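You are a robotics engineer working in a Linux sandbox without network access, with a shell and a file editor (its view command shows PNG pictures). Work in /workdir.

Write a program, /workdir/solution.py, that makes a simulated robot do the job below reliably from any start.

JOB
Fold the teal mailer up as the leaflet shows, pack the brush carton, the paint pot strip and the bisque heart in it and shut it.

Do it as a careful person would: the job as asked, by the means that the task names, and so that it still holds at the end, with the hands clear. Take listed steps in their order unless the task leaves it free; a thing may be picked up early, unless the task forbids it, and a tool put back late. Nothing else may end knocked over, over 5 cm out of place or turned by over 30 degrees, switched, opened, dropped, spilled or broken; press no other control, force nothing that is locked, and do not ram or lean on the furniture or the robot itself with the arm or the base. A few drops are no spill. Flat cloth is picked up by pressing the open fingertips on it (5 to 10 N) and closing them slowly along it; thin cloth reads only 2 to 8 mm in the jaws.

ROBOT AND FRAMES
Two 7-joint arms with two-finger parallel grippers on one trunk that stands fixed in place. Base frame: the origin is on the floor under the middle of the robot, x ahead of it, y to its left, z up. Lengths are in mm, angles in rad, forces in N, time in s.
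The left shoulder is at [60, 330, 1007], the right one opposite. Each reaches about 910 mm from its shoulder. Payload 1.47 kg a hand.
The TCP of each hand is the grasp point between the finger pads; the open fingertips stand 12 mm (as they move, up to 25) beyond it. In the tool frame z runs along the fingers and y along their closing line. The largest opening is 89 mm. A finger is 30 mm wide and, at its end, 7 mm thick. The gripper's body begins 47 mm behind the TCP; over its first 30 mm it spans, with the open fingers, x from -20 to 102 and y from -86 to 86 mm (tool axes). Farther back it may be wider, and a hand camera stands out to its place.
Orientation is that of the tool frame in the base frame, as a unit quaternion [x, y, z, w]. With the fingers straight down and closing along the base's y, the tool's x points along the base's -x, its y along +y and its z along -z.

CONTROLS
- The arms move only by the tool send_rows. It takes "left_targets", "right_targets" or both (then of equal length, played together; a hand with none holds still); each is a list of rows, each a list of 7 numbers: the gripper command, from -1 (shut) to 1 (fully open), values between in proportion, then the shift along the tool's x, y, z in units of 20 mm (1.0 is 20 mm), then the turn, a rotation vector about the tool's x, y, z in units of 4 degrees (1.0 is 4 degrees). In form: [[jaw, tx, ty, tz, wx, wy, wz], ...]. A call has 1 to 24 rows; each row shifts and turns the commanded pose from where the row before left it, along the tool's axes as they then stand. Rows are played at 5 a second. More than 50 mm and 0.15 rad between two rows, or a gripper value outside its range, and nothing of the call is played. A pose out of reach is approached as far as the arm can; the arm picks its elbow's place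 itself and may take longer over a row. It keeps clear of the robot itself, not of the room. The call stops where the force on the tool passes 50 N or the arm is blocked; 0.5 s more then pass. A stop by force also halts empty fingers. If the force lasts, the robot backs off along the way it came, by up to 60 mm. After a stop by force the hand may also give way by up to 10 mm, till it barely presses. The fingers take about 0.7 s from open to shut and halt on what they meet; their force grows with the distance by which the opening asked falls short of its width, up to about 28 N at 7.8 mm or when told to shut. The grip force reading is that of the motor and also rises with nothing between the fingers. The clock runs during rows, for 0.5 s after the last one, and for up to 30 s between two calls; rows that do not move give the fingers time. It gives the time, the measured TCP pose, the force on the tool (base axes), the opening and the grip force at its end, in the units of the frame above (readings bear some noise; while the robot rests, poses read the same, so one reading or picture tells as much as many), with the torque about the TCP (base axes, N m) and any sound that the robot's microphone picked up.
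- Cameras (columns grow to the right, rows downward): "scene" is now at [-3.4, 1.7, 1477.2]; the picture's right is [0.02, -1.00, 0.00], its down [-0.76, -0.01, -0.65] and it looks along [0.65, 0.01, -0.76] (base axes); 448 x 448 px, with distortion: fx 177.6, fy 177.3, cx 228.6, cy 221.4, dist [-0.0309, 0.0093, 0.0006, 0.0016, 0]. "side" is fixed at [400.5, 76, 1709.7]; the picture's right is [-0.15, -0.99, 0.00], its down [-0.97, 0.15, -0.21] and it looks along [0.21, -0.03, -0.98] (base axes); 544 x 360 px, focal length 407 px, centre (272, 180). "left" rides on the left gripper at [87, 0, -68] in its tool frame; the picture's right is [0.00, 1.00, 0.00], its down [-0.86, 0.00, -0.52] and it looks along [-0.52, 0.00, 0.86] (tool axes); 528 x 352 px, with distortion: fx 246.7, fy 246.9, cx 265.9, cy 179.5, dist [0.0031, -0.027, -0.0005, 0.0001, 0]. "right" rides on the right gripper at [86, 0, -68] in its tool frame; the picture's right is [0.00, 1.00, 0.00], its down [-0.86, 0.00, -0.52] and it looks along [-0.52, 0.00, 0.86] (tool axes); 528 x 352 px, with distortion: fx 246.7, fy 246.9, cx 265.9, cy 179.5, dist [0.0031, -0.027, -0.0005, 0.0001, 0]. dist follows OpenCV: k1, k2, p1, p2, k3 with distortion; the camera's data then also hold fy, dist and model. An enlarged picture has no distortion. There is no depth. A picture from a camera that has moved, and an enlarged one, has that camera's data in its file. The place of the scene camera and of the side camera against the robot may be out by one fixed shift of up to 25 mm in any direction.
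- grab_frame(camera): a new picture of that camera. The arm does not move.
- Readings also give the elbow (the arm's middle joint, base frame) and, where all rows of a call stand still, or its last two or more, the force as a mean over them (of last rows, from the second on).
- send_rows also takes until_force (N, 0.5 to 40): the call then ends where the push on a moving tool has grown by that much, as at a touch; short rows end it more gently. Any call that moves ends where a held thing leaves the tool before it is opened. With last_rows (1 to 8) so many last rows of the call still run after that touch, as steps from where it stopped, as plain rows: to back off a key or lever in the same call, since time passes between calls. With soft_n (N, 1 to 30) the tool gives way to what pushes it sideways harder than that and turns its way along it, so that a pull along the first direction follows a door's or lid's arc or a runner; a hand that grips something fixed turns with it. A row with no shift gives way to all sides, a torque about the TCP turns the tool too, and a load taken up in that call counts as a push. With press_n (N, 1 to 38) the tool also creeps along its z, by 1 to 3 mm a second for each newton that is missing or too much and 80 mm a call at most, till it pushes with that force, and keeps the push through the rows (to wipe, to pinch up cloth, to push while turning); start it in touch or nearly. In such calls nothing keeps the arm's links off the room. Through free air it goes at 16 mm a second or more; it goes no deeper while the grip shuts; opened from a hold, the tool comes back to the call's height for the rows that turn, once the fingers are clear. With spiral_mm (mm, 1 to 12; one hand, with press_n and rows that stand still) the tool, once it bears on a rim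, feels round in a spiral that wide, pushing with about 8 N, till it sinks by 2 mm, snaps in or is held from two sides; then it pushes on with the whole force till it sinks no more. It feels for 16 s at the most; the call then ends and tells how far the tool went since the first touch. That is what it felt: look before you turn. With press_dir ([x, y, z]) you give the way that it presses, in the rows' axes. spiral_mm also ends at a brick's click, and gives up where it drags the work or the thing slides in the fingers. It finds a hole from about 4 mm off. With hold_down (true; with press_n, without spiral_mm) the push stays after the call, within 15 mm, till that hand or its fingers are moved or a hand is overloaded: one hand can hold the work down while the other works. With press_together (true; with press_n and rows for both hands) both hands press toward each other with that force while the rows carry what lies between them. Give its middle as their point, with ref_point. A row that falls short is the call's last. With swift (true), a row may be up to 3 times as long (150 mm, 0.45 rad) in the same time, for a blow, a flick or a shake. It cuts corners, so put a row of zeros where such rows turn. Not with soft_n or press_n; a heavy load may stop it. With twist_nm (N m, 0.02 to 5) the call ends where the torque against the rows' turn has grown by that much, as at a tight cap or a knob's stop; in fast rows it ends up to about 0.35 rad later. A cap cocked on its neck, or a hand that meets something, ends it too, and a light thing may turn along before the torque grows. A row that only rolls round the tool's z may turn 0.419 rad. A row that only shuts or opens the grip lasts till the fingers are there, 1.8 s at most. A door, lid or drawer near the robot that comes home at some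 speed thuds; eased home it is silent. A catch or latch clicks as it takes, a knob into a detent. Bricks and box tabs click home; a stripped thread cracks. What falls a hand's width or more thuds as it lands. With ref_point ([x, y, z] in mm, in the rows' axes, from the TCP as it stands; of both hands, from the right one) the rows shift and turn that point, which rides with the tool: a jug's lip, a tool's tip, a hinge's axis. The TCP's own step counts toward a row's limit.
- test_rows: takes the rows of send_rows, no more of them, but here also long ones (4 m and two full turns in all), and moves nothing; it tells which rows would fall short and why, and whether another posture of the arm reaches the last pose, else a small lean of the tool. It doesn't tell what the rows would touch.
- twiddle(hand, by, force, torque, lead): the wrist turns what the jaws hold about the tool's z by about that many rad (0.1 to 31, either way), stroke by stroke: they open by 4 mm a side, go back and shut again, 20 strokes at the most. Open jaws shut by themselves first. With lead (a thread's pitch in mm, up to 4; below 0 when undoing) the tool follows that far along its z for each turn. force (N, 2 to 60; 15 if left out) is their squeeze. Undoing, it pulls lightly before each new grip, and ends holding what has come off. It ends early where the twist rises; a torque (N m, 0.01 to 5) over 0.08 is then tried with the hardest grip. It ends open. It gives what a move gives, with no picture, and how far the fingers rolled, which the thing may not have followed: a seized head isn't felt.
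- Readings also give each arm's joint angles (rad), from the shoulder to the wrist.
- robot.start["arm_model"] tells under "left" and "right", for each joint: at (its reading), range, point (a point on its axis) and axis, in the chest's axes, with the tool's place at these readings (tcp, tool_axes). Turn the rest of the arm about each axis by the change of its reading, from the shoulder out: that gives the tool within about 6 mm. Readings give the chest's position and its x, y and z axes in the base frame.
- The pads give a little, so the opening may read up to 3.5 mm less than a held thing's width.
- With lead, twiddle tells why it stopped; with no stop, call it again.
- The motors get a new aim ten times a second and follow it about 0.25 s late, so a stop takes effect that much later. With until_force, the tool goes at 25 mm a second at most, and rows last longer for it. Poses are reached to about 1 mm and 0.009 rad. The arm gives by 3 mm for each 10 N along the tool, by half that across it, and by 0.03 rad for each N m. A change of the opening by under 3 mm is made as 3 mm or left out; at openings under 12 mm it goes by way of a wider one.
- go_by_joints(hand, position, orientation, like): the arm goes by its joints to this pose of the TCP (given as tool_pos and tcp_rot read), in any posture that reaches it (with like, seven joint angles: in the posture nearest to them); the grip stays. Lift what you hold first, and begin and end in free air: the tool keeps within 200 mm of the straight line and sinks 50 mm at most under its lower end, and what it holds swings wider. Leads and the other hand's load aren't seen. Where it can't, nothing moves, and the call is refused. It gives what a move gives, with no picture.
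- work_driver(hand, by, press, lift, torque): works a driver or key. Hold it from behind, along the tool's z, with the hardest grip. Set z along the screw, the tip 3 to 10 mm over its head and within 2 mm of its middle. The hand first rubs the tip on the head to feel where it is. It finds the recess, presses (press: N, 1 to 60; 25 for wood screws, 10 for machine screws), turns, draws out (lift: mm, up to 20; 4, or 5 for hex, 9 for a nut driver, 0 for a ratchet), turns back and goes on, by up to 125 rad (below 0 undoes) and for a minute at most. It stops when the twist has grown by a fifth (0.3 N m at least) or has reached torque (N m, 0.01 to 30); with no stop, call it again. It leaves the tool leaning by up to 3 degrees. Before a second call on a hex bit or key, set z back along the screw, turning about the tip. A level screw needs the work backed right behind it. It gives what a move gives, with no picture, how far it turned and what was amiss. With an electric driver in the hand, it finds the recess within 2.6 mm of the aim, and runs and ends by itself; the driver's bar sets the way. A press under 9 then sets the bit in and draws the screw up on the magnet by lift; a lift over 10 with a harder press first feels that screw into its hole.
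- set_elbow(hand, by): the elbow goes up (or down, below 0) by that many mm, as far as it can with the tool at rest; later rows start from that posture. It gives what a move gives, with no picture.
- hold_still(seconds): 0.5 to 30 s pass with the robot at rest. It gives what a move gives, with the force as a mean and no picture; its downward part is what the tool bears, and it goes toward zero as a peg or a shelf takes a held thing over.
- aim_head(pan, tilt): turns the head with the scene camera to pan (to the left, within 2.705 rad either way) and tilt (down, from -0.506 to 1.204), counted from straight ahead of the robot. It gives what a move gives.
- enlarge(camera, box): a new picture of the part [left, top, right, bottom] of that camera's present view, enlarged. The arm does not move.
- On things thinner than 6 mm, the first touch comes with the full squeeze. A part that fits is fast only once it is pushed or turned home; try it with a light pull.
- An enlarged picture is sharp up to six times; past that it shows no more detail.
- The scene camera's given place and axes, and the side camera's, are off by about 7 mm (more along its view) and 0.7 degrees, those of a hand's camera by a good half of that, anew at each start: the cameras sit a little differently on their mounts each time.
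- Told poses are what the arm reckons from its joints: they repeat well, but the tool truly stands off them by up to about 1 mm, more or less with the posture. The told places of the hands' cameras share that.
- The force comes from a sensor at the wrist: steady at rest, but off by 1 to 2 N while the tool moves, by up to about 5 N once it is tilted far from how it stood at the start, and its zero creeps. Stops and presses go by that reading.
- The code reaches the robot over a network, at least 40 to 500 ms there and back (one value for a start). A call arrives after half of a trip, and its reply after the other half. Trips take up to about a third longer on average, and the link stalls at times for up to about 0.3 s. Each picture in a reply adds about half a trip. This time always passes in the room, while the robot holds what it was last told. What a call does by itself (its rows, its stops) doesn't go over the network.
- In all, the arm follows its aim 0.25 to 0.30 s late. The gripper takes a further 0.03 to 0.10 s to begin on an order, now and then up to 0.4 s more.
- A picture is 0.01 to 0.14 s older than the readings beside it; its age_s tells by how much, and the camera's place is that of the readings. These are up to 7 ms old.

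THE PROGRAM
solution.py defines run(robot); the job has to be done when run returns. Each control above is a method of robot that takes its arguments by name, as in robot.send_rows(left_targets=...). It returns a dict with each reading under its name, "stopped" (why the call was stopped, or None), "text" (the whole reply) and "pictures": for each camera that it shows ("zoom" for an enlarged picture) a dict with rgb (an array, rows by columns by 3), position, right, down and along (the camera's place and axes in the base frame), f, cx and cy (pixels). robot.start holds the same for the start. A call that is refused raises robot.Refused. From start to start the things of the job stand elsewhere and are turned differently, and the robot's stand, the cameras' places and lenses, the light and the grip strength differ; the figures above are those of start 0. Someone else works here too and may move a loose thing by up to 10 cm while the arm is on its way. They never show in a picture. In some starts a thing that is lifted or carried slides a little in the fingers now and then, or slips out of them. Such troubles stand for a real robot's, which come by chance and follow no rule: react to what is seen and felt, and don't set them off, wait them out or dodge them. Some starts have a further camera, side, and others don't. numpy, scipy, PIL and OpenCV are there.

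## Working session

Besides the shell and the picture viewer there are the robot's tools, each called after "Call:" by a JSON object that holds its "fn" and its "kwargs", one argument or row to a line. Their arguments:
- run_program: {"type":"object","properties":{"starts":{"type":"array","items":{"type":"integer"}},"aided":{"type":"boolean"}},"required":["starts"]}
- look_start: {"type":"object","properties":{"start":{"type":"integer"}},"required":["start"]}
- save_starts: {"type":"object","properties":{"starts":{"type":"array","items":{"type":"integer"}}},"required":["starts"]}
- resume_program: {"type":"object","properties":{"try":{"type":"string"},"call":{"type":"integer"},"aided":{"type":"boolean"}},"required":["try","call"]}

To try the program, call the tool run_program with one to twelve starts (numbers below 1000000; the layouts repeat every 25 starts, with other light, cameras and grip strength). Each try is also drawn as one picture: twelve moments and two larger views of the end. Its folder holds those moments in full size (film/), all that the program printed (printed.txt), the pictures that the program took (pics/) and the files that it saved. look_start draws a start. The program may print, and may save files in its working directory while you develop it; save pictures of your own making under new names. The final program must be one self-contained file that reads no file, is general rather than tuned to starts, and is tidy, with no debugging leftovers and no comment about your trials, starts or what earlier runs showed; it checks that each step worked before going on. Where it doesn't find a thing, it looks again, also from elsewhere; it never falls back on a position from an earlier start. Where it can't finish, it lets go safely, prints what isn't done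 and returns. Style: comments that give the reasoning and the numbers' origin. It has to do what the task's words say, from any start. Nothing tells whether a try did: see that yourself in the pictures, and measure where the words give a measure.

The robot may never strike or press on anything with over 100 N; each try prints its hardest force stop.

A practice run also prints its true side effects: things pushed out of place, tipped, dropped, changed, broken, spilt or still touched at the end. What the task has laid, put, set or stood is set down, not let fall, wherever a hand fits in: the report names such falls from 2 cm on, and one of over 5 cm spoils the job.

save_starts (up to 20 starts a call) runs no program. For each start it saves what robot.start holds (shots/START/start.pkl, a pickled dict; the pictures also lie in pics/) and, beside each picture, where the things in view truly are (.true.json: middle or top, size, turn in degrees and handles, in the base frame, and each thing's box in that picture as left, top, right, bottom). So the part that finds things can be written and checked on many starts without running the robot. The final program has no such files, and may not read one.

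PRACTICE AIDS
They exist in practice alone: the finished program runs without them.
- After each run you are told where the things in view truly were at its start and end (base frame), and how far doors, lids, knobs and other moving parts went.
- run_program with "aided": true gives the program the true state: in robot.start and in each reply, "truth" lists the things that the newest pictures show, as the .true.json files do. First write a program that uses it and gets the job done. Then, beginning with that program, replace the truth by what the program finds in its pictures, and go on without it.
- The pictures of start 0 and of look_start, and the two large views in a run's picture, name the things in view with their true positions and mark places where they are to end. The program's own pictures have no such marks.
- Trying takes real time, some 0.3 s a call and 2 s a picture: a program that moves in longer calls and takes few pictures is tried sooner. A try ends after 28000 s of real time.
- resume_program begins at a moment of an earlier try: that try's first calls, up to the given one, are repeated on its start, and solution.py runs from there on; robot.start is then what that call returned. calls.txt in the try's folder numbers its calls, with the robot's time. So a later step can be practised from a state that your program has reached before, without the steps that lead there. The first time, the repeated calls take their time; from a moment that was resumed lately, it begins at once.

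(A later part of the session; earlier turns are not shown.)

Call:
{"fn": "run_program", "kwargs": {
  "starts": [0,1,3,5,8,16,18,22],
  "aided": true
}}

```text
start 0: the program crashed; ended at 2 s after 2 calls; force stops 0; side effects: none; picture: runs/048_start0/film.png
truly, at the start (base frame, mm): teal mailer middle [628.0, 79.0, 752.0], turned -111.0 degrees; brush carton middle [520.0, -159.0, 758.0], turned -104.0 degrees; teal mailer inside top [632.0, 78.0, 753.0], turned -111.0 degrees; paint pot strip middle [764.0, 312.0, 758.0], turned 158.0 degrees; bisque heart middle [699.0, -155.0, 758.0], turned 151.0 degrees; drying fan plug middle [565.0, -372.0, 865.0], turned 0.0 degrees; teal mailer front wall middle [560.0, 105.0, 751.0], turned to 0.0 degrees (shut 90.0, open 0.0); teal mailer right inner wall middle [566.0, -84.0, 752.0], turned to -0.0 degrees (shut 90.0, open 0.0); teal mailer left front ear middle [596.0, 198.0, 751.0], turned to -0.0 degrees (shut 90.0, open 0.0); teal mailer right wall top middle [577.0, -55.0, 752.0], turned to -0.0 degrees (shut 90.0, open 0.0); teal mailer right front ear middle [525.0, 12.0, 751.0], turned to 0.0 degrees (shut 90.0, open 0.0); teal mailer right outer wall middle [589.0, -26.0, 752.0], turned to 0.0 degrees (shut 90.0, open 0.0); teal mailer left outer wall middle [668.0, 184.0, 752.0], turned to 0.0 degrees (shut 90.0, open 0.0); teal mailer left wall top middle [680.0, 214.0, 752.0], turned to 0.0 degrees (shut 90.0, open 0.0); teal mailer right back ear middle [661.0, -40.0, 752.0], turned to 0.0 degrees (shut 90.0, open 0.0); teal mailer left inner wall middle [690.0, 242.0, 752.0], turned to 0.0 degrees (shut 90.0, open 0.0)
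truly, at the end (base frame, mm): teal mailer middle [628.0, 79.0, 752.0], turned -111.0 degrees; brush carton middle [520.0, -159.0, 758.0], turned -104.0 degrees; teal mailer inside top [632.0, 78.0, 753.0], turned -111.0 degrees; paint pot strip middle [764.0, 312.0, 758.0], turned 158.0 degrees; bisque heart middle [699.0, -155.0, 758.0], turned 151.0 degrees; drying fan plug middle [565.0, -372.0, 865.0], turned 0.0 degrees; teal mailer front wall middle [560.0, 105.0, 751.0], turned to 0.0 degrees (shut 90.0, open 0.0); teal mailer right inner wall middle [566.0, -84.0, 752.0], turned to -0.0 degrees (shut 90.0, open 0.0); teal mailer left front ear middle [596.0, 198.0, 751.0], turned to -0.0 degrees (shut 90.0, open 0.0); teal mailer right wall top middle [577.0, -55.0, 752.0], turned to -0.0 degrees (shut 90.0, open 0.0); teal mailer right front ear middle [525.0, 12.0, 751.0], turned to 0.0 degrees (shut 90.0, open 0.0); teal mailer right outer wall middle [589.0, -26.0, 752.0], turned to 0.0 degrees (shut 90.0, open 0.0); teal mailer left outer wall middle [668.0, 184.0, 752.0], turned to 0.0 degrees (shut 90.0, open 0.0); teal mailer left wall top middle [680.0, 214.0, 752.0], turned to 0.0 degrees (shut 90.0, open 0.0); teal mailer right back ear middle [661.0, -40.0, 752.0], turned to 0.0 degrees (shut 90.0, open 0.0); teal mailer left inner wall middle [690.0, 242.0, 752.0], turned to 0.0 degrees (shut 90.0, open 0.0)
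truly, parts that move: teal mailer front wall turns from 90 (shut) to 0 (open) degrees: 0 at the start, 0 to 0 on the way, 0 at the end; teal mailer right inner wall turns from 90 (shut) to 0 (open) degrees: -0 at the start, -0 to -0 on the way, -0 at the end; teal mailer left front ear turns from 90 (shut) to 0 (open) degrees: -0 at the start, -0 to -0 on the way, -0 at the end; teal mailer right wall top turns from 90 (shut) to 0 (open) degrees: -0 at the start, -0 to -0 on the way, -0 at the end; teal mailer right front ear turns from 90 (shut) to 0 (open) degrees: 0 at the start, 0 to 0 on the way, 0 at the end; teal mailer right outer wall turns from 90 (shut) to 0 (open) degrees: 0 at the start, 0 to 0 on the way, 0 at the end; teal mailer left outer wall turns from 90 (shut) to 0 (open) degrees: 0 at the start, 0 to 0 on the way, 0 at the end; teal mailer left wall top turns from 90 (shut) to 0 (open) degrees: 0 at the start, 0 to 0 on the way, 0 at the end
Frame(x=np.float64(622.4500552962511), y=np.float64(75.71330651285616), z=np.float64(748.0455069121052), yaw=np.float64(-20.80167787443485))
Traceback (most recent call last):
  File "solution.py", line 765, in run
    views=calibrate(bot,eyes,box)
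  File "solution.py", line 730, in calibrate
    eyes.aim_head(middle)
    ~~~~~~~~~~~~~^^^^^^^^
  File "solution.py", line 675, in aim_head
    self.overview = self.grab("scene")
                    ~~~~~~~~~^^^^^^^^^
  File "solution.py", line 670, in grab
    return self.view(camera, self.bot.call("grab_frame", camera=camera)["pictures"][camera])
           ~~~~~~~~~^^^^^^^^^^^^^^^^^^^^^^^^^^^^^^^^^^^^^^^^^^^^^^^^^^^^^^^^^^^^^^^^^^^^^^^^
  File "solution.py", line 667, in view
    return View(picture, self.mounts[camera], np.vstack([hand.balls() for hand in self.bot.hands]))
                                                         ~~~~~~~~~~^^
  File "solution.py", line 263, in balls
    tcp, axes = tool_place(self.measured(self.width))
                                         ^^^^^^^^^^
  File "solution.py", line 193, in width
    return float(self.read("grip_width"))
                 ~~~~~~~~~^^^^^^^^^^^^^^
  File "solution.py", line 189, in read
    return np.array(self.bot.reply[f"{self.name}_{what}"])
                    ~~~~~~~~~~~~~~^^^^^^^^^^^^^^^^^^^^^^^
KeyError: 'left_grip_width'

start 1: the program crashed; ended at 1 s after 2 calls; force stops 0; side effects: none; picture: runs/048_start1/film.png
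truly, at the start (base frame, mm): teal mailer middle [571.0, -36.0, 751.0], turned -96.0 degrees; brush carton middle [678.0, -210.0, 758.0], turned -17.0 degrees; teal mailer inside top [575.0, -36.0, 753.0], turned -96.0 degrees; paint pot strip middle [790.0, 176.0, 758.0], turned -44.0 degrees; bisque heart middle [517.0, -322.0, 758.0], turned 77.0 degrees; drying fan plug middle [515.0, -472.0, 865.0], turned 0.0 degrees; teal mailer left front ear middle [509.0, 70.0, 751.0], turned to -0.0 degrees (shut 90.0, open 0.0); teal mailer right inner wall middle [554.0, -210.0, 751.0], turned to -0.0 degrees (shut 90.0, open 0.0); teal mailer right front ear middle [489.0, -128.0, 751.0], turned to -0.0 degrees (shut 90.0, open 0.0); teal mailer left inner wall middle [588.0, 138.0, 751.0], turned to -0.0 degrees (shut 90.0, open 0.0); teal mailer right wall top middle [557.0, -179.0, 751.0], turned to -0.0 degrees (shut 90.0, open 0.0); teal mailer left wall top middle [585.0, 107.0, 751.0], turned to -0.0 degrees (shut 90.0, open 0.0); teal mailer left outer wall middle [582.0, 76.0, 751.0], turned to -0.0 degrees (shut 90.0, open 0.0); teal mailer right outer wall middle [560.0, -147.0, 751.0], turned to -0.0 degrees (shut 90.0, open 0.0); teal mailer front wall middle [498.0, -29.0, 751.0], turned to 0.0 degrees (shut 90.0, open 0.0); teal mailer right back ear middle [634.0, -142.0, 751.0], turned to 0.0 degrees (shut 90.0, open 0.0)
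truly, at the end (base frame, mm): teal mailer middle [571.0, -36.0, 751.0], turned -96.0 degrees; brush carton middle [678.0, -210.0, 758.0], turned -17.0 degrees; teal mailer inside top [575.0, -36.0, 753.0], turned -96.0 degrees; paint pot strip middle [790.0, 176.0, 758.0], turned -44.0 degrees; bisque heart middle [517.0, -322.0, 758.0], turned 77.0 degrees; drying fan plug middle [515.0, -472.0, 865.0], turned 0.0 degrees; teal mailer left front ear middle [509.0, 70.0, 751.0], turned to -0.0 degrees (shut 90.0, open 0.0); teal mailer right inner wall middle [554.0, -210.0, 751.0], turned to -0.0 degrees (shut 90.0, open 0.0); teal mailer right front ear middle [489.0, -128.0, 751.0], turned to -0.0 degrees (shut 90.0, open 0.0); teal mailer left inner wall middle [588.0, 138.0, 751.0], turned to -0.0 degrees (shut 90.0, open 0.0); teal mailer right wall top middle [557.0, -179.0, 751.0], turned to -0.0 degrees (shut 90.0, open 0.0); teal mailer left wall top middle [585.0, 107.0, 751.0], turned to -0.0 degrees (shut 90.0, open 0.0); teal mailer left outer wall middle [582.0, 76.0, 751.0], turned to -0.0 degrees (shut 90.0, open 0.0); teal mailer right outer wall middle [560.0, -147.0, 751.0], turned to -0.0 degrees (shut 90.0, open 0.0); teal mailer front wall middle [498.0, -29.0, 751.0], turned to 0.0 degrees (shut 90.0, open 0.0); teal mailer right back ear middle [634.0, -142.0, 751.0], turned to 0.0 degrees (shut 90.0, open 0.0)
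truly, parts that move: teal mailer left front ear turns from 90 (shut) to 0 (open) degrees: -0 at the start, -0 to -0 on the way, -0 at the end; teal mailer right inner wall turns from 90 (shut) to 0 (open) degrees: -0 at the start, -0 to -0 on the way, -0 at the end; teal mailer right front ear turns from 90 (shut) to 0 (open) degrees: -0 at the start, -0 to -0 on the way, -0 at the end; teal mailer left inner wall turns from 90 (shut) to 0 (open) degrees: -0 at the start, -0 to -0 on the way, -0 at the end; teal mailer right wall top turns from 90 (shut) to 0 (open) degrees: -0 at the start, -0 to -0 on the way, -0 at the end; teal mailer left wall top turns from 90 (shut) to 0 (open) degrees: -0 at the start, -0 to -0 on the way, -0 at the end; teal mailer left outer wall turns from 90 (shut) to 0 (open) degrees: -0 at the start, -0 to -0 on the way, -0 at the end; teal mailer right outer wall turns from 90 (shut) to 0 (open) degrees: -0 at the start, -0 to -0 on the way, -0 at the end
Frame(x=np.float64(570.8902210853175), y=np.float64(-34.609996052140005), z=np.float64(750.9136374200854), yaw=np.float64(-6.071857690957733))
Traceback (most recent call last):
  File "solution.py", line 765, in run
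    views=calibrate(bot,eyes,box)
  File "solution.py", line 730, in calibrate
    eyes.aim_head(middle)
    ~~~~~~~~~~~~~^^^^^^^^
  File "solution.py", line 675, in aim_head
    self.overview = self.grab("scene")
                    ~~~~~~~~~^^^^^^^^^
  File "solution.py", line 670, in grab
    return self.view(camera, self.bot.call("grab_frame", camera=camera)["pictures"][camera])
           ~~~~~~~~~^^^^^^^^^^^^^^^^^^^^^^^^^^^^^^^^^^^^^^^^^^^^^^^^^^^^^^^^^^^^^^^^^^^^^^^^
  File "solution.py", line 667, in view
    return View(picture, self.mounts[camera], np.vstack([hand.balls() for hand in self.bot.hands]))
                                                         ~~~~~~~~~~^^
  File "solution.py", line 263, in balls
    tcp, axes = tool_place(self.measured(self.width))
                                         ^^^^^^^^^^
  File "solution.py", line 193, in width
    return float(self.read("grip_width"))
                 ~~~~~~~~~^^^^^^^^^^^^^^
  File "solution.py", line 189, in read
    return np.array(self.bot.reply[f"{self.name}_{what}"])
                    ~~~~~~~~~~~~~~^^^^^^^^^^^^^^^^^^^^^^^
KeyError: 'left_grip_width'

start 3: the program crashed; ended at 2 s after 2 calls; force stops 0; side effects: none; picture: runs/048_start3/film.png
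truly, at the start (base frame, mm): teal mailer middle [505.0, 60.0, 751.0], turned -92.0 degrees; brush carton middle [744.0, -162.0, 758.0], turned -123.0 degrees; teal mailer inside top [509.0, 60.0, 753.0], turned -92.0 degrees; paint pot strip middle [551.0, 357.0, 758.0], turned 63.0 degrees; bisque heart middle [542.0, -198.0, 758.0], turned 140.0 degrees; drying fan plug middle [515.0, -322.0, 865.0], turned 0.0 degrees; teal mailer right inner wall middle [498.0, -115.0, 751.0], turned to -0.0 degrees (shut 90.0, open 0.0); teal mailer right wall top middle [499.0, -84.0, 751.0], turned to -0.0 degrees (shut 90.0, open 0.0); teal mailer left front ear middle [436.0, 162.0, 751.0], turned to -0.0 degrees (shut 90.0, open 0.0); teal mailer right front ear middle [429.0, -36.0, 751.0], turned to -0.0 degrees (shut 90.0, open 0.0); teal mailer right outer wall middle [501.0, -52.0, 751.0], turned to -0.0 degrees (shut 90.0, open 0.0); teal mailer left wall top middle [510.0, 204.0, 751.0], turned to -0.0 degrees (shut 90.0, open 0.0); teal mailer left inner wall middle [512.0, 235.0, 751.0], turned to -0.0 degrees (shut 90.0, open 0.0); teal mailer left outer wall middle [509.0, 172.0, 751.0], turned to -0.0 degrees (shut 90.0, open 0.0); teal mailer right back ear middle [573.0, -42.0, 751.0], turned to 0.0 degrees (shut 90.0, open 0.0); teal mailer front wall middle [431.0, 63.0, 751.0], turned to -0.0 degrees (shut 90.0, open 0.0)
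truly, at the end (base frame, mm): teal mailer middle [505.0, 60.0, 751.0], turned -92.0 degrees; brush carton middle [744.0, -162.0, 758.0], turned -123.0 degrees; teal mailer inside top [509.0, 60.0, 753.0], turned -92.0 degrees; paint pot strip middle [551.0, 357.0, 758.0], turned 63.0 degrees; bisque heart middle [542.0, -198.0, 758.0], turned 140.0 degrees; drying fan plug middle [515.0, -322.0, 865.0], turned 0.0 degrees; teal mailer right inner wall middle [498.0, -115.0, 751.0], turned to -0.0 degrees (shut 90.0, open 0.0); teal mailer right wall top middle [499.0, -84.0, 751.0], turned to -0.0 degrees (shut 90.0, open 0.0); teal mailer left front ear middle [436.0, 162.0, 751.0], turned to -0.0 degrees (shut 90.0, open 0.0); teal mailer right front ear middle [429.0, -36.0, 751.0], turned to -0.0 degrees (shut 90.0, open 0.0); teal mailer right outer wall middle [501.0, -52.0, 751.0], turned to -0.0 degrees (shut 90.0, open 0.0); teal mailer left wall top middle [510.0, 204.0, 751.0], turned to -0.0 degrees (shut 90.0, open 0.0); teal mailer left inner wall middle [512.0, 235.0, 751.0], turned to -0.0 degrees (shut 90.0, open 0.0); teal mailer left outer wall middle [509.0, 172.0, 751.0], turned to -0.0 degrees (shut 90.0, open 0.0); teal mailer right back ear middle [573.0, -42.0, 751.0], turned to 0.0 degrees (shut 90.0, open 0.0); teal mailer front wall middle [431.0, 63.0, 751.0], turned to -0.0 degrees (shut 90.0, open 0.0)
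truly, parts that move: teal mailer right inner wall turns from 90 (shut) to 0 (open) degrees: -0 at the start, -0 to -0 on the way, -0 at the end; teal mailer right wall top turns from 90 (shut) to 0 (open) degrees: -0 at the start, -0 to -0 on the way, -0 at the end; teal mailer left front ear turns from 90 (shut) to 0 (open) degrees: -0 at the start, -0 to -0 on the way, -0 at the end; teal mailer right front ear turns from 90 (shut) to 0 (open) degrees: -0 at the start, -0 to -0 on the way, -0 at the end; teal mailer right outer wall turns from 90 (shut) to 0 (open) degrees: -0 at the start, -0 to -0 on the way, -0 at the end; teal mailer left wall top turns from 90 (shut) to 0 (open) degrees: -0 at the start, -0 to -0 on the way, -0 at the end; teal mailer left inner wall turns from 90 (shut) to 0 (open) degrees: -0 at the start, -0 to -0 on the way, -0 at the end; teal mailer left outer wall turns from 90 (shut) to 0 (open) degrees: -0 at the start, -0 to -0 on the way, -0 at the end
Frame(x=np.float64(505.1310519675675), y=np.float64(59.59647612878734), z=np.float64(748.3306350861465), yaw=np.float64(-2.345624345946782))
Traceback (most recent call last):
  File "solution.py", line 765, in run
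    views=calibrate(bot,eyes,box)
  File "solution.py", line 730, in calibrate
    eyes.aim_head(middle)
    ~~~~~~~~~~~~~^^^^^^^^
  File "solution.py", line 675, in aim_head
    self.overview = self.grab("scene")
                    ~~~~~~~~~^^^^^^^^^
  File "solution.py", line 670, in grab
    return self.view(camera, self.bot.call("grab_frame", camera=camera)["pictures"][camera])
           ~~~~~~~~~^^^^^^^^^^^^^^^^^^^^^^^^^^^^^^^^^^^^^^^^^^^^^^^^^^^^^^^^^^^^^^^^^^^^^^^^
  File "solution.py", line 667, in view
    return View(picture, self.mounts[camera], np.vstack([hand.balls() for hand in self.bot.hands]))
                                                         ~~~~~~~~~~^^
  File "solution.py", line 263, in balls
    tcp, axes = tool_place(self.measured(self.width))
                                         ^^^^^^^^^^
  File "solution.py", line 193, in width
    return float(self.read("grip_width"))
                 ~~~~~~~~~^^^^^^^^^^^^^^
  File "solution.py", line 189, in read
    return np.array(self.bot.reply[f"{self.name}_{what}"])
                    ~~~~~~~~~~~~~~^^^^^^^^^^^^^^^^^^^^^^^
KeyError: 'left_grip_width'

start 5: the program crashed; ended at 2 s after 2 calls; force stops 0; side effects: none; picture: runs/048_start5/film.png
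truly, at the start (base frame, mm): teal mailer middle [504.0, -98.0, 751.0], turned -97.0 degrees; brush carton middle [707.0, -281.0, 758.0], turned -156.0 degrees; teal mailer inside top [508.0, -99.0, 753.0], turned -97.0 degrees; paint pot strip middle [625.0, 92.0, 758.0], turned 0.0 degrees; bisque heart middle [604.0, -335.0, 758.0], turned -160.0 degrees; drying fan plug middle [515.0, -472.0, 865.0], turned 0.0 degrees; teal mailer left inner wall middle [527.0, 75.0, 751.0], turned to -0.0 degrees (shut 90.0, open 0.0); teal mailer left wall top middle [523.0, 45.0, 751.0], turned to -0.0 degrees (shut 90.0, open 0.0); teal mailer left front ear middle [446.0, 10.0, 751.0], turned to -0.0 degrees (shut 90.0, open 0.0); teal mailer left outer wall middle [519.0, 13.0, 751.0], turned to -0.0 degrees (shut 90.0, open 0.0); teal mailer left back ear middle [589.0, -9.0, 751.0], turned to 0.0 degrees (shut 90.0, open 0.0); teal mailer right inner wall middle [482.0, -271.0, 751.0], turned to -0.0 degrees (shut 90.0, open 0.0); teal mailer front wall middle [431.0, -88.0, 751.0], turned to -0.0 degrees (shut 90.0, open 0.0); teal mailer right wall top middle [486.0, -241.0, 751.0], turned to -0.0 degrees (shut 90.0, open 0.0); teal mailer right front ear middle [420.0, -187.0, 751.0], turned to -0.0 degrees (shut 90.0, open 0.0); teal mailer right outer wall middle [490.0, -209.0, 751.0], turned to -0.0 degrees (shut 90.0, open 0.0)
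truly, at the end (base frame, mm): teal mailer middle [504.0, -98.0, 751.0], turned -97.0 degrees; brush carton middle [707.0, -281.0, 758.0], turned -156.0 degrees; teal mailer inside top [508.0, -99.0, 753.0], turned -97.0 degrees; paint pot strip middle [625.0, 92.0, 758.0], turned 0.0 degrees; bisque heart middle [604.0, -335.0, 758.0], turned -160.0 degrees; drying fan plug middle [515.0, -472.0, 865.0], turned 0.0 degrees; teal mailer left inner wall middle [527.0, 75.0, 751.0], turned to -0.0 degrees (shut 90.0, open 0.0); teal mailer left wall top middle [523.0, 45.0, 751.0], turned to -0.0 degrees (shut 90.0, open 0.0); teal mailer left front ear middle [446.0, 10.0, 751.0], turned to -0.0 degrees (shut 90.0, open 0.0); teal mailer left outer wall middle [519.0, 13.0, 751.0], turned to -0.0 degrees (shut 90.0, open 0.0); teal mailer left back ear middle [589.0, -9.0, 751.0], turned to 0.0 degrees (shut 90.0, open 0.0); teal mailer right inner wall middle [482.0, -271.0, 751.0], turned to -0.0 degrees (shut 90.0, open 0.0); teal mailer front wall middle [431.0, -88.0, 751.0], turned to -0.0 degrees (shut 90.0, open 0.0); teal mailer right wall top middle [486.0, -241.0, 751.0], turned to -0.0 degrees (shut 90.0, open 0.0); teal mailer right front ear middle [420.0, -187.0, 751.0], turned to -0.0 degrees (shut 90.0, open 0.0); teal mailer right outer wall middle [490.0, -209.0, 751.0], turned to -0.0 degrees (shut 90.0, open 0.0)
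truly, parts that move: teal mailer left inner wall turns from 90 (shut) to 0 (open) degrees: -0 at the start, -0 to -0 on the way, -0 at the end; teal mailer left wall top turns from 90 (shut) to 0 (open) degrees: -0 at the start, -0 to -0 on the way, -0 at the end; teal mailer left front ear turns from 90 (shut) to 0 (open) degrees: -0 at the start, -0 to -0 on the way, -0 at the end; teal mailer left outer wall turns from 90 (shut) to 0 (open) degrees: -0 at the start, -0 to -0 on the way, -0 at the end; teal mailer left back ear turns from 90 (shut) to 0 (open) degrees: 0 at the start, 0 to 0 on the way, 0 at the end; teal mailer right inner wall turns from 90 (shut) to 0 (open) degrees: -0 at the start, -0 to -0 on the way, -0 at the end; teal mailer front wall turns from 90 (shut) to 0 (open) degrees: -0 at the start, -0 to -0 on the way, -0 at the end; teal mailer right wall top turns from 90 (shut) to 0 (open) degrees: -0 at the start, -0 to -0 on the way, -0 at the end
Frame(x=np.float64(500.37491744531457), y=np.float64(-97.54588133549332), z=np.float64(750.0598365525605), yaw=np.float64(-7.377154811813315))
Traceback (most recent call last):
  File "solution.py", line 765, in run
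    views=calibrate(bot,eyes,box)
  File "solution.py", line 730, in calibrate
    eyes.aim_head(middle)
    ~~~~~~~~~~~~~^^^^^^^^
  File "solution.py", line 675, in aim_head
    self.overview = self.grab("scene")
                    ~~~~~~~~~^^^^^^^^^
  File "solution.py", line 670, in grab
    return self.view(camera, self.bot.call("grab_frame", camera=camera)["pictures"][camera])
           ~~~~~~~~~^^^^^^^^^^^^^^^^^^^^^^^^^^^^^^^^^^^^^^^^^^^^^^^^^^^^^^^^^^^^^^^^^^^^^^^^
  File "solution.py", line 667, in view
    return View(picture, self.mounts[camera], np.vstack([hand.balls() for hand in self.bot.hands]))
                                                         ~~~~~~~~~~^^
  File "solution.py", line 263, in balls
    tcp, axes = tool_place(self.measured(self.width))
                                         ^^^^^^^^^^
  File "solution.py", line 193, in width
    return float(self.read("grip_width"))
                 ~~~~~~~~~^^^^^^^^^^^^^^
  File "solution.py", line 189, in read
    return np.array(self.bot.reply[f"{self.name}_{what}"])
                    ~~~~~~~~~~~~~~^^^^^^^^^^^^^^^^^^^^^^^
KeyError: 'left_grip_width'

start 8: the program crashed; ended at 2 s after 2 calls; force stops 0; side effects: none; picture: runs/048_start8/film.png
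truly, at the start (base frame, mm): teal mailer middle [538.0, -20.0, 751.0], turned -105.0 degrees; brush carton middle [749.0, -222.0, 758.0], turned 16.0 degrees; teal mailer inside top [542.0, -21.0, 753.0], turned -105.0 degrees; paint pot strip middle [508.0, 271.0, 758.0], turned -48.0 degrees; bisque heart middle [582.0, -317.0, 758.0], turned 61.0 degrees; teal mailer left front ear middle [493.0, 95.0, 751.0], turned to -0.0 degrees (shut 90.0, open 0.0); teal mailer left wall top middle [574.0, 119.0, 751.0], turned to -0.0 degrees (shut 90.0, open 0.0); teal mailer left inner wall middle [582.0, 149.0, 751.0], turned to -0.0 degrees (shut 90.0, open 0.0); teal mailer left outer wall middle [566.0, 89.0, 751.0], turned to -0.0 degrees (shut 90.0, open 0.0); teal mailer right inner wall middle [494.0, -189.0, 751.0], turned to -0.0 degrees (shut 90.0, open 0.0); teal mailer right wall top middle [502.0, -159.0, 751.0], turned to -0.0 degrees (shut 90.0, open 0.0); teal mailer right front ear middle [443.0, -98.0, 751.0], turned to -0.0 degrees (shut 90.0, open 0.0); teal mailer front wall middle [467.0, -1.0, 751.0], turned to 0.0 degrees (shut 90.0, open 0.0); teal mailer right outer wall middle [510.0, -128.0, 751.0], turned to -0.0 degrees (shut 90.0, open 0.0); teal mailer right back ear middle [583.0, -134.0, 751.0], turned to 0.0 degrees (shut 90.0, open 0.0); teal mailer left back ear middle [633.0, 58.0, 751.0], turned to 0.0 degrees (shut 90.0, open 0.0)
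truly, at the end (base frame, mm): teal mailer middle [538.0, -20.0, 751.0], turned -105.0 degrees; brush carton middle [749.0, -222.0, 758.0], turned 16.0 degrees; teal mailer inside top [542.0, -21.0, 753.0], turned -105.0 degrees; paint pot strip middle [508.0, 271.0, 758.0], turned -48.0 degrees; bisque heart middle [582.0, -317.0, 758.0], turned 61.0 degrees; teal mailer left front ear middle [493.0, 95.0, 751.0], turned to -0.0 degrees (shut 90.0, open 0.0); teal mailer left wall top middle [574.0, 119.0, 751.0], turned to -0.0 degrees (shut 90.0, open 0.0); teal mailer left inner wall middle [582.0, 149.0, 751.0], turned to -0.0 degrees (shut 90.0, open 0.0); teal mailer left outer wall middle [566.0, 89.0, 751.0], turned to -0.0 degrees (shut 90.0, open 0.0); teal mailer right inner wall middle [494.0, -189.0, 751.0], turned to -0.0 degrees (shut 90.0, open 0.0); teal mailer right wall top middle [502.0, -159.0, 751.0], turned to -0.0 degrees (shut 90.0, open 0.0); teal mailer right front ear middle [443.0, -98.0, 751.0], turned to -0.0 degrees (shut 90.0, open 0.0); teal mailer front wall middle [467.0, -1.0, 751.0], turned to 0.0 degrees (shut 90.0, open 0.0); teal mailer right outer wall middle [510.0, -128.0, 751.0], turned to -0.0 degrees (shut 90.0, open 0.0); teal mailer right back ear middle [583.0, -134.0, 751.0], turned to 0.0 degrees (shut 90.0, open 0.0); teal mailer left back ear middle [633.0, 58.0, 751.0], turned to 0.0 degrees (shut 90.0, open 0.0)
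truly, parts that move: teal mailer left front ear turns from 90 (shut) to 0 (open) degrees: -0 at the start, -0 to -0 on the way, -0 at the end; teal mailer left wall top turns from 90 (shut) to 0 (open) degrees: -0 at the start, -0 to -0 on the way, -0 at the end; teal mailer left inner wall turns from 90 (shut) to 0 (open) degrees: -0 at the start, -0 to -0 on the way, -0 at the end; teal mailer left outer wall turns from 90 (shut) to 0 (open) degrees: -0 at the start, -0 to -0 on the way, -0 at the end; teal mailer right inner wall turns from 90 (shut) to 0 (open) degrees: -0 at the start, -0 to -0 on the way, -0 at the end; teal mailer right wall top turns from 90 (shut) to 0 (open) degrees: -0 at the start, -0 to -0 on the way, -0 at the end; teal mailer right front ear turns from 90 (shut) to 0 (open) degrees: -0 at the start, -0 to -0 on the way, -0 at the end; teal mailer front wall turns from 90 (shut) to 0 (open) degrees: 0 at the start, 0 to 0 on the way, 0 at the end
Frame(x=np.float64(537.1030369420025), y=np.float64(-22.191915617334512), z=np.float64(748.1354241508805), yaw=np.float64(-14.663470085194506))
Traceback (most recent call last):
  File "solution.py", line 765, in run
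    views=calibrate(bot,eyes,box)
  File "solution.py", line 730, in calibrate
    eyes.aim_head(middle)
    ~~~~~~~~~~~~~^^^^^^^^
  File "solution.py", line 675, in aim_head
    self.overview = self.grab("scene")
                    ~~~~~~~~~^^^^^^^^^
  File "solution.py", line 670, in grab
    return self.view(camera, self.bot.call("grab_frame", camera=camera)["pictures"][camera])
           ~~~~~~~~~^^^^^^^^^^^^^^^^^^^^^^^^^^^^^^^^^^^^^^^^^^^^^^^^^^^^^^^^^^^^^^^^^^^^^^^^
  File "solution.py", line 667, in view
    return View(picture, self.mounts[camera], np.vstack([hand.balls() for hand in self.bot.hands]))
                                                         ~~~~~~~~~~^^
  File "solution.py", line 263, in balls
    tcp, axes = tool_place(self.measured(self.width))
                                         ^^^^^^^^^^
  File "solution.py", line 193, in width
    return float(self.read("grip_width"))
                 ~~~~~~~~~^^^^^^^^^^^^^^
  File "solution.py", line 189, in read
    return np.array(self.bot.reply[f"{self.name}_{what}"])
                    ~~~~~~~~~~~~~~^^^^^^^^^^^^^^^^^^^^^^^
KeyError: 'left_grip_width'

start 16: the program crashed; ended at 2 s after 2 calls; force stops 0; side effects: none; picture: runs/048_start16/film.png
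truly, at the start (base frame, mm): teal mailer middle [559.0, 62.0, 751.0], turned -66.0 degrees; brush carton middle [769.0, -75.0, 758.0], turned -33.0 degrees; teal mailer inside top [562.0, 64.0, 753.0], turned -66.0 degrees; paint pot strip middle [772.0, 377.0, 758.0], turned -123.0 degrees; bisque heart middle [511.0, -119.0, 758.0], turned 33.0 degrees; teal mailer left inner wall middle [487.0, 222.0, 751.0], turned to -0.0 degrees (shut 90.0, open 0.0); teal mailer left front ear middle [452.0, 124.0, 751.0], turned to -0.0 degrees (shut 90.0, open 0.0); teal mailer left wall top middle [500.0, 194.0, 751.0], turned to -0.0 degrees (shut 90.0, open 0.0); teal mailer left outer wall middle [513.0, 164.0, 751.0], turned to -0.0 degrees (shut 90.0, open 0.0); drying fan plug middle [515.0, -322.0, 865.0], turned 0.0 degrees; teal mailer right front ear middle [533.0, -58.0, 751.0], turned to -0.0 degrees (shut 90.0, open 0.0); teal mailer left back ear middle [584.0, 183.0, 751.0], turned to 0.0 degrees (shut 90.0, open 0.0); teal mailer front wall middle [491.0, 32.0, 751.0], turned to 0.0 degrees (shut 90.0, open 0.0); teal mailer right outer wall middle [604.0, -40.0, 751.0], turned to -0.0 degrees (shut 90.0, open 0.0); teal mailer back wall middle [626.0, 92.0, 751.0], turned to -0.0 degrees (shut 90.0, open 0.0); teal mailer left lid wing middle [654.0, 206.0, 751.0], turned to 0.0 degrees (shut 90.0, open 0.0)
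truly, at the end (base frame, mm): teal mailer middle [559.0, 62.0, 751.0], turned -66.0 degrees; brush carton middle [769.0, -75.0, 758.0], turned -33.0 degrees; teal mailer inside top [562.0, 64.0, 753.0], turned -66.0 degrees; paint pot strip middle [772.0, 377.0, 758.0], turned -123.0 degrees; bisque heart middle [511.0, -119.0, 758.0], turned 33.0 degrees; teal mailer left inner wall middle [487.0, 222.0, 751.0], turned to -0.0 degrees (shut 90.0, open 0.0); teal mailer left front ear middle [452.0, 124.0, 751.0], turned to -0.0 degrees (shut 90.0, open 0.0); teal mailer left wall top middle [500.0, 194.0, 751.0], turned to -0.0 degrees (shut 90.0, open 0.0); teal mailer left outer wall middle [513.0, 164.0, 751.0], turned to -0.0 degrees (shut 90.0, open 0.0); drying fan plug middle [515.0, -322.0, 865.0], turned 0.0 degrees; teal mailer right front ear middle [533.0, -58.0, 751.0], turned to -0.0 degrees (shut 90.0, open 0.0); teal mailer left back ear middle [584.0, 183.0, 751.0], turned to 0.0 degrees (shut 90.0, open 0.0); teal mailer front wall middle [491.0, 32.0, 751.0], turned to 0.0 degrees (shut 90.0, open 0.0); teal mailer right outer wall middle [604.0, -40.0, 751.0], turned to -0.0 degrees (shut 90.0, open 0.0); teal mailer back wall middle [626.0, 92.0, 751.0], turned to -0.0 degrees (shut 90.0, open 0.0); teal mailer left lid wing middle [654.0, 206.0, 751.0], turned to 0.0 degrees (shut 90.0, open 0.0)
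truly, parts that move: teal mailer left inner wall turns from 90 (shut) to 0 (open) degrees: -0 at the start, -0 to -0 on the way, -0 at the end; teal mailer left front ear turns from 90 (shut) to 0 (open) degrees: -0 at the start, -0 to -0 on the way, -0 at the end; teal mailer left wall top turns from 90 (shut) to 0 (open) degrees: -0 at the start, -0 to -0 on the way, -0 at the end; teal mailer left outer wall turns from 90 (shut) to 0 (open) degrees: -0 at the start, -0 to -0 on the way, -0 at the end; teal mailer right front ear turns from 90 (shut) to 0 (open) degrees: -0 at the start, -0 to -0 on the way, -0 at the end; teal mailer left back ear turns from 90 (shut) to 0 (open) degrees: 0 at the start, 0 to 0 on the way, 0 at the end; teal mailer front wall turns from 90 (shut) to 0 (open) degrees: 0 at the start, 0 to 0 on the way, 0 at the end; teal mailer right outer wall turns from 90 (shut) to 0 (open) degrees: -0 at the start, -0 to -0 on the way, -0 at the end
Frame(x=np.float64(559.3083581073447), y=np.float64(64.56676754800995), z=np.float64(751.8371372119173), yaw=np.float64(23.720864936060455))
Traceback (most recent call last):
  File "solution.py", line 765, in run
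    views=calibrate(bot,eyes,box)
  File "solution.py", line 730, in calibrate
    eyes.aim_head(middle)
    ~~~~~~~~~~~~~^^^^^^^^
  File "solution.py", line 675, in aim_head
    self.overview = self.grab("scene")
                    ~~~~~~~~~^^^^^^^^^
  File "solution.py", line 670, in grab
    return self.view(camera, self.bot.call("grab_frame", camera=camera)["pictures"][camera])
           ~~~~~~~~~^^^^^^^^^^^^^^^^^^^^^^^^^^^^^^^^^^^^^^^^^^^^^^^^^^^^^^^^^^^^^^^^^^^^^^^^
  File "solution.py", line 667, in view
    return View(picture, self.mounts[camera], np.vstack([hand.balls() for hand in self.bot.hands]))
                                                         ~~~~~~~~~~^^
  File "solution.py", line 263, in balls
    tcp, axes = tool_place(self.measured(self.width))
                                         ^^^^^^^^^^
  File "solution.py", line 193, in width
    return float(self.read("grip_width"))
                 ~~~~~~~~~^^^^^^^^^^^^^^
  File "solution.py", line 189, in read
    return np.array(self.bot.reply[f"{self.name}_{what}"])
                    ~~~~~~~~~~~~~~^^^^^^^^^^^^^^^^^^^^^^^
KeyError: 'left_grip_width'

start 18: the program crashed; ended at 2 s after 2 calls; force stops 0; side effects: none; picture: runs/048_start18/film.png
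truly, at the start (base frame, mm): teal mailer middle [592.0, -118.0, 751.0], turned -110.0 degrees; brush carton middle [717.0, -356.0, 758.0], turned 10.0 degrees; teal mailer inside top [595.0, -119.0, 753.0], turned -110.0 degrees; paint pot strip middle [689.0, 220.0, 758.0], turned -102.0 degrees; bisque heart middle [622.0, -328.0, 758.0], turned -72.0 degrees; teal mailer right inner wall middle [532.0, -282.0, 751.0], turned to -0.0 degrees (shut 90.0, open 0.0); teal mailer right front ear middle [489.0, -187.0, 751.0], turned to -0.0 degrees (shut 90.0, open 0.0); teal mailer right wall top middle [542.0, -253.0, 751.0], turned to -0.0 degrees (shut 90.0, open 0.0); teal mailer right outer wall middle [553.0, -223.0, 751.0], turned to -0.0 degrees (shut 90.0, open 0.0); teal mailer left front ear middle [558.0, 0.0, 751.0], turned to -0.0 degrees (shut 90.0, open 0.0); teal mailer right back ear middle [626.0, -236.0, 751.0], turned to 0.0 degrees (shut 90.0, open 0.0); drying fan plug middle [515.0, -522.0, 865.0], turned 0.0 degrees; teal mailer front wall middle [522.0, -93.0, 751.0], turned to 0.0 degrees (shut 90.0, open 0.0); teal mailer left outer wall middle [630.0, -13.0, 751.0], turned to -0.0 degrees (shut 90.0, open 0.0); teal mailer left wall top middle [641.0, 17.0, 751.0], turned to -0.0 degrees (shut 90.0, open 0.0); teal mailer left inner wall middle [651.0, 46.0, 751.0], turned to -0.0 degrees (shut 90.0, open 0.0)
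truly, at the end (base frame, mm): teal mailer middle [592.0, -118.0, 751.0], turned -110.0 degrees; brush carton middle [717.0, -356.0, 758.0], turned 10.0 degrees; teal mailer inside top [595.0, -119.0, 753.0], turned -110.0 degrees; paint pot strip middle [689.0, 220.0, 758.0], turned -102.0 degrees; bisque heart middle [622.0, -328.0, 758.0], turned -72.0 degrees; teal mailer right inner wall middle [532.0, -282.0, 751.0], turned to -0.0 degrees (shut 90.0, open 0.0); teal mailer right front ear middle [489.0, -187.0, 751.0], turned to -0.0 degrees (shut 90.0, open 0.0); teal mailer right wall top middle [542.0, -253.0, 751.0], turned to -0.0 degrees (shut 90.0, open 0.0); teal mailer right outer wall middle [553.0, -223.0, 751.0], turned to -0.0 degrees (shut 90.0, open 0.0); teal mailer left front ear middle [558.0, 0.0, 751.0], turned to -0.0 degrees (shut 90.0, open 0.0); teal mailer right back ear middle [626.0, -236.0, 751.0], turned to 0.0 degrees (shut 90.0, open 0.0); drying fan plug middle [515.0, -522.0, 865.0], turned 0.0 degrees; teal mailer front wall middle [522.0, -93.0, 751.0], turned to 0.0 degrees (shut 90.0, open 0.0); teal mailer left outer wall middle [630.0, -13.0, 751.0], turned to -0.0 degrees (shut 90.0, open 0.0); teal mailer left wall top middle [641.0, 17.0, 751.0], turned to -0.0 degrees (shut 90.0, open 0.0); teal mailer left inner wall middle [651.0, 46.0, 751.0], turned to -0.0 degrees (shut 90.0, open 0.0)
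truly, parts that move: teal mailer right inner wall turns from 90 (shut) to 0 (open) degrees: -0 at the start, -0 to -0 on the way, -0 at the end; teal mailer right front ear turns from 90 (shut) to 0 (open) degrees: -0 at the start, -0 to -0 on the way, -0 at the end; teal mailer right wall top turns from 90 (shut) to 0 (open) degrees: -0 at the start, -0 to -0 on the way, -0 at the end; teal mailer right outer wall turns from 90 (shut) to 0 (open) degrees: -0 at the start, -0 to -0 on the way, -0 at the end; teal mailer left front ear turns from 90 (shut) to 0 (open) degrees: -0 at the start, -0 to -0 on the way, -0 at the end; teal mailer right back ear turns from 90 (shut) to 0 (open) degrees: 0 at the start, 0 to 0 on the way, 0 at the end; teal mailer front wall turns from 90 (shut) to 0 (open) degrees: 0 at the start, 0 to 0 on the way, 0 at the end; teal mailer left outer wall turns from 90 (shut) to 0 (open) degrees: -0 at the start, -0 to -0 on the way, -0 at the end
Frame(x=np.float64(589.4272379438925), y=np.float64(-113.8410496812715), z=np.float64(751.3426542048437), yaw=np.float64(-20.138392168813223))
Traceback (most recent call last):
  File "solution.py", line 765, in run
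    views=calibrate(bot,eyes,box)
  File "solution.py", line 730, in calibrate
    eyes.aim_head(middle)
    ~~~~~~~~~~~~~^^^^^^^^
  File "solution.py", line 675, in aim_head
    self.overview = self.grab("scene")
                    ~~~~~~~~~^^^^^^^^^
  File "solution.py", line 670, in grab
    return self.view(camera, self.bot.call("grab_frame", camera=camera)["pictures"][camera])
           ~~~~~~~~~^^^^^^^^^^^^^^^^^^^^^^^^^^^^^^^^^^^^^^^^^^^^^^^^^^^^^^^^^^^^^^^^^^^^^^^^
  File "solution.py", line 667, in view
    return View(picture, self.mounts[camera], np.vstack([hand.balls() for hand in self.bot.hands]))
                                                         ~~~~~~~~~~^^
  File "solution.py", line 263, in balls
    tcp, axes = tool_place(self.measured(self.width))
                                         ^^^^^^^^^^
  File "solution.py", line 193, in width
    return float(self.read("grip_width"))
                 ~~~~~~~~~^^^^^^^^^^^^^^
  File "solution.py", line 189, in read
    return np.array(self.bot.reply[f"{self.name}_{what}"])
                    ~~~~~~~~~~~~~~^^^^^^^^^^^^^^^^^^^^^^^
KeyError: 'left_grip_width'

start 22: the program crashed; ended at 2 s after 2 calls; force stops 0; side effects: none; picture: runs/048_start22/film.png
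truly, at the start (base frame, mm): teal mailer middle [601.0, 207.0, 751.0], turned 156.0 degrees; brush carton middle [721.0, -85.0, 758.0], turned -24.0 degrees; teal mailer inside top [600.0, 203.0, 753.0], turned 156.0 degrees; paint pot strip middle [568.0, 405.0, 758.0], turned -124.0 degrees; bisque heart middle [538.0, -160.0, 758.0], turned 169.0 degrees; teal mailer right inner wall middle [441.0, 278.0, 751.0], turned to -0.0 degrees (shut 90.0, open 0.0); teal mailer tuck flap middle [514.0, 10.0, 751.0], turned to -0.0 degrees (shut 90.0, open 0.0); teal mailer right wall top middle [470.0, 265.0, 751.0], turned to -0.0 degrees (shut 90.0, open 0.0); teal mailer right outer wall middle [499.0, 252.0, 751.0], turned to -0.0 degrees (shut 90.0, open 0.0); drying fan plug middle [515.0, -322.0, 865.0], turned 0.0 degrees; teal mailer right front ear middle [540.0, 313.0, 751.0], turned to -0.0 degrees (shut 90.0, open 0.0); teal mailer right back ear middle [481.0, 181.0, 751.0], turned to 0.0 degrees (shut 90.0, open 0.0); teal mailer lid middle [542.0, 73.0, 751.0], turned to -0.0 degrees (shut 90.0, open 0.0); teal mailer left lid wing middle [627.0, 36.0, 751.0], turned to 0.0 degrees (shut 90.0, open 0.0); teal mailer right lid wing middle [458.0, 111.0, 751.0], turned to 0.0 degrees (shut 90.0, open 0.0); teal mailer front wall middle [631.0, 274.0, 751.0], turned to 0.0 degrees (shut 90.0, open 0.0)
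truly, at the end (base frame, mm): teal mailer middle [601.0, 207.0, 751.0], turned 156.0 degrees; brush carton middle [721.0, -85.0, 758.0], turned -24.0 degrees; teal mailer inside top [600.0, 203.0, 753.0], turned 156.0 degrees; paint pot strip middle [568.0, 405.0, 758.0], turned -124.0 degrees; bisque heart middle [538.0, -160.0, 758.0], turned 169.0 degrees; teal mailer right inner wall middle [441.0, 278.0, 751.0], turned to -0.0 degrees (shut 90.0, open 0.0); teal mailer tuck flap middle [514.0, 10.0, 751.0], turned to -0.0 degrees (shut 90.0, open 0.0); teal mailer right wall top middle [470.0, 265.0, 751.0], turned to -0.0 degrees (shut 90.0, open 0.0); teal mailer right outer wall middle [499.0, 252.0, 751.0], turned to -0.0 degrees (shut 90.0, open 0.0); drying fan plug middle [515.0, -322.0, 865.0], turned 0.0 degrees; teal mailer right front ear middle [540.0, 313.0, 751.0], turned to -0.0 degrees (shut 90.0, open 0.0); teal mailer right back ear middle [481.0, 181.0, 751.0], turned to 0.0 degrees (shut 90.0, open 0.0); teal mailer lid middle [542.0, 73.0, 751.0], turned to -0.0 degrees (shut 90.0, open 0.0); teal mailer left lid wing middle [627.0, 36.0, 751.0], turned to 0.0 degrees (shut 90.0, open 0.0); teal mailer right lid wing middle [458.0, 111.0, 751.0], turned to 0.0 degrees (shut 90.0, open 0.0); teal mailer front wall middle [631.0, 274.0, 751.0], turned to 0.0 degrees (shut 90.0, open 0.0)
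truly, parts that move: teal mailer right inner wall turns from 90 (shut) to 0 (open) degrees: -0 at the start, -0 to -0 on the way, -0 at the end; teal mailer tuck flap turns from 90 (shut) to 0 (open) degrees: -0 at the start, -0 to -0 on the way, -0 at the end; teal mailer right wall top turns from 90 (shut) to 0 (open) degrees: -0 at the start, -0 to -0 on the way, -0 at the end; teal mailer right outer wall turns from 90 (shut) to 0 (open) degrees: -0 at the start, -0 to -0 on the way, -0 at the end; teal mailer right front ear turns from 90 (shut) to 0 (open) degrees: -0 at the start, -0 to -0 on the way, -0 at the end; teal mailer right back ear turns from 90 (shut) to 0 (open) degrees: 0 at the start, 0 to 0 on the way, 0 at the end; teal mailer lid turns from 90 (shut) to 0 (open) degrees: -0 at the start, -0 to -0 on the way, -0 at the end; teal mailer left lid wing turns from 90 (shut) to 0 (open) degrees: 0 at the start, 0 to 0 on the way, 0 at the end
Frame(x=np.float64(601.837792885135), y=np.float64(202.18500807782524), z=np.float64(752.189529384331), yaw=np.float64(-114.4497147943281))
Traceback (most recent call last):
  File "solution.py", line 765, in run
    views=calibrate(bot,eyes,box)
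  File "solution.py", line 730, in calibrate
    eyes.aim_head(middle)
    ~~~~~~~~~~~~~^^^^^^^^
  File "solution.py", line 675, in aim_head
    self.overview = self.grab("scene")
                    ~~~~~~~~~^^^^^^^^^
  File "solution.py", line 670, in grab
    return self.view(camera, self.bot.call("grab_frame", camera=camera)["pictures"][camera])
           ~~~~~~~~~^^^^^^^^^^^^^^^^^^^^^^^^^^^^^^^^^^^^^^^^^^^^^^^^^^^^^^^^^^^^^^^^^^^^^^^^
  File "solution.py", line 667, in view
    return View(picture, self.mounts[camera], np.vstack([hand.balls() for hand in self.bot.hands]))
                                                         ~~~~~~~~~~^^
  File "solution.py", line 263, in balls
    tcp, axes = tool_place(self.measured(self.width))
                                         ^^^^^^^^^^
  File "solution.py", line 193, in width
    return float(self.read("grip_width"))
                 ~~~~~~~~~^^^^^^^^^^^^^^
  File "solution.py", line 189, in read
    return np.array(self.bot.reply[f"{self.name}_{what}"])
                    ~~~~~~~~~~~~~~^^^^^^^^^^^^^^^^^^^^^^^
KeyError: 'left_grip_width'
```

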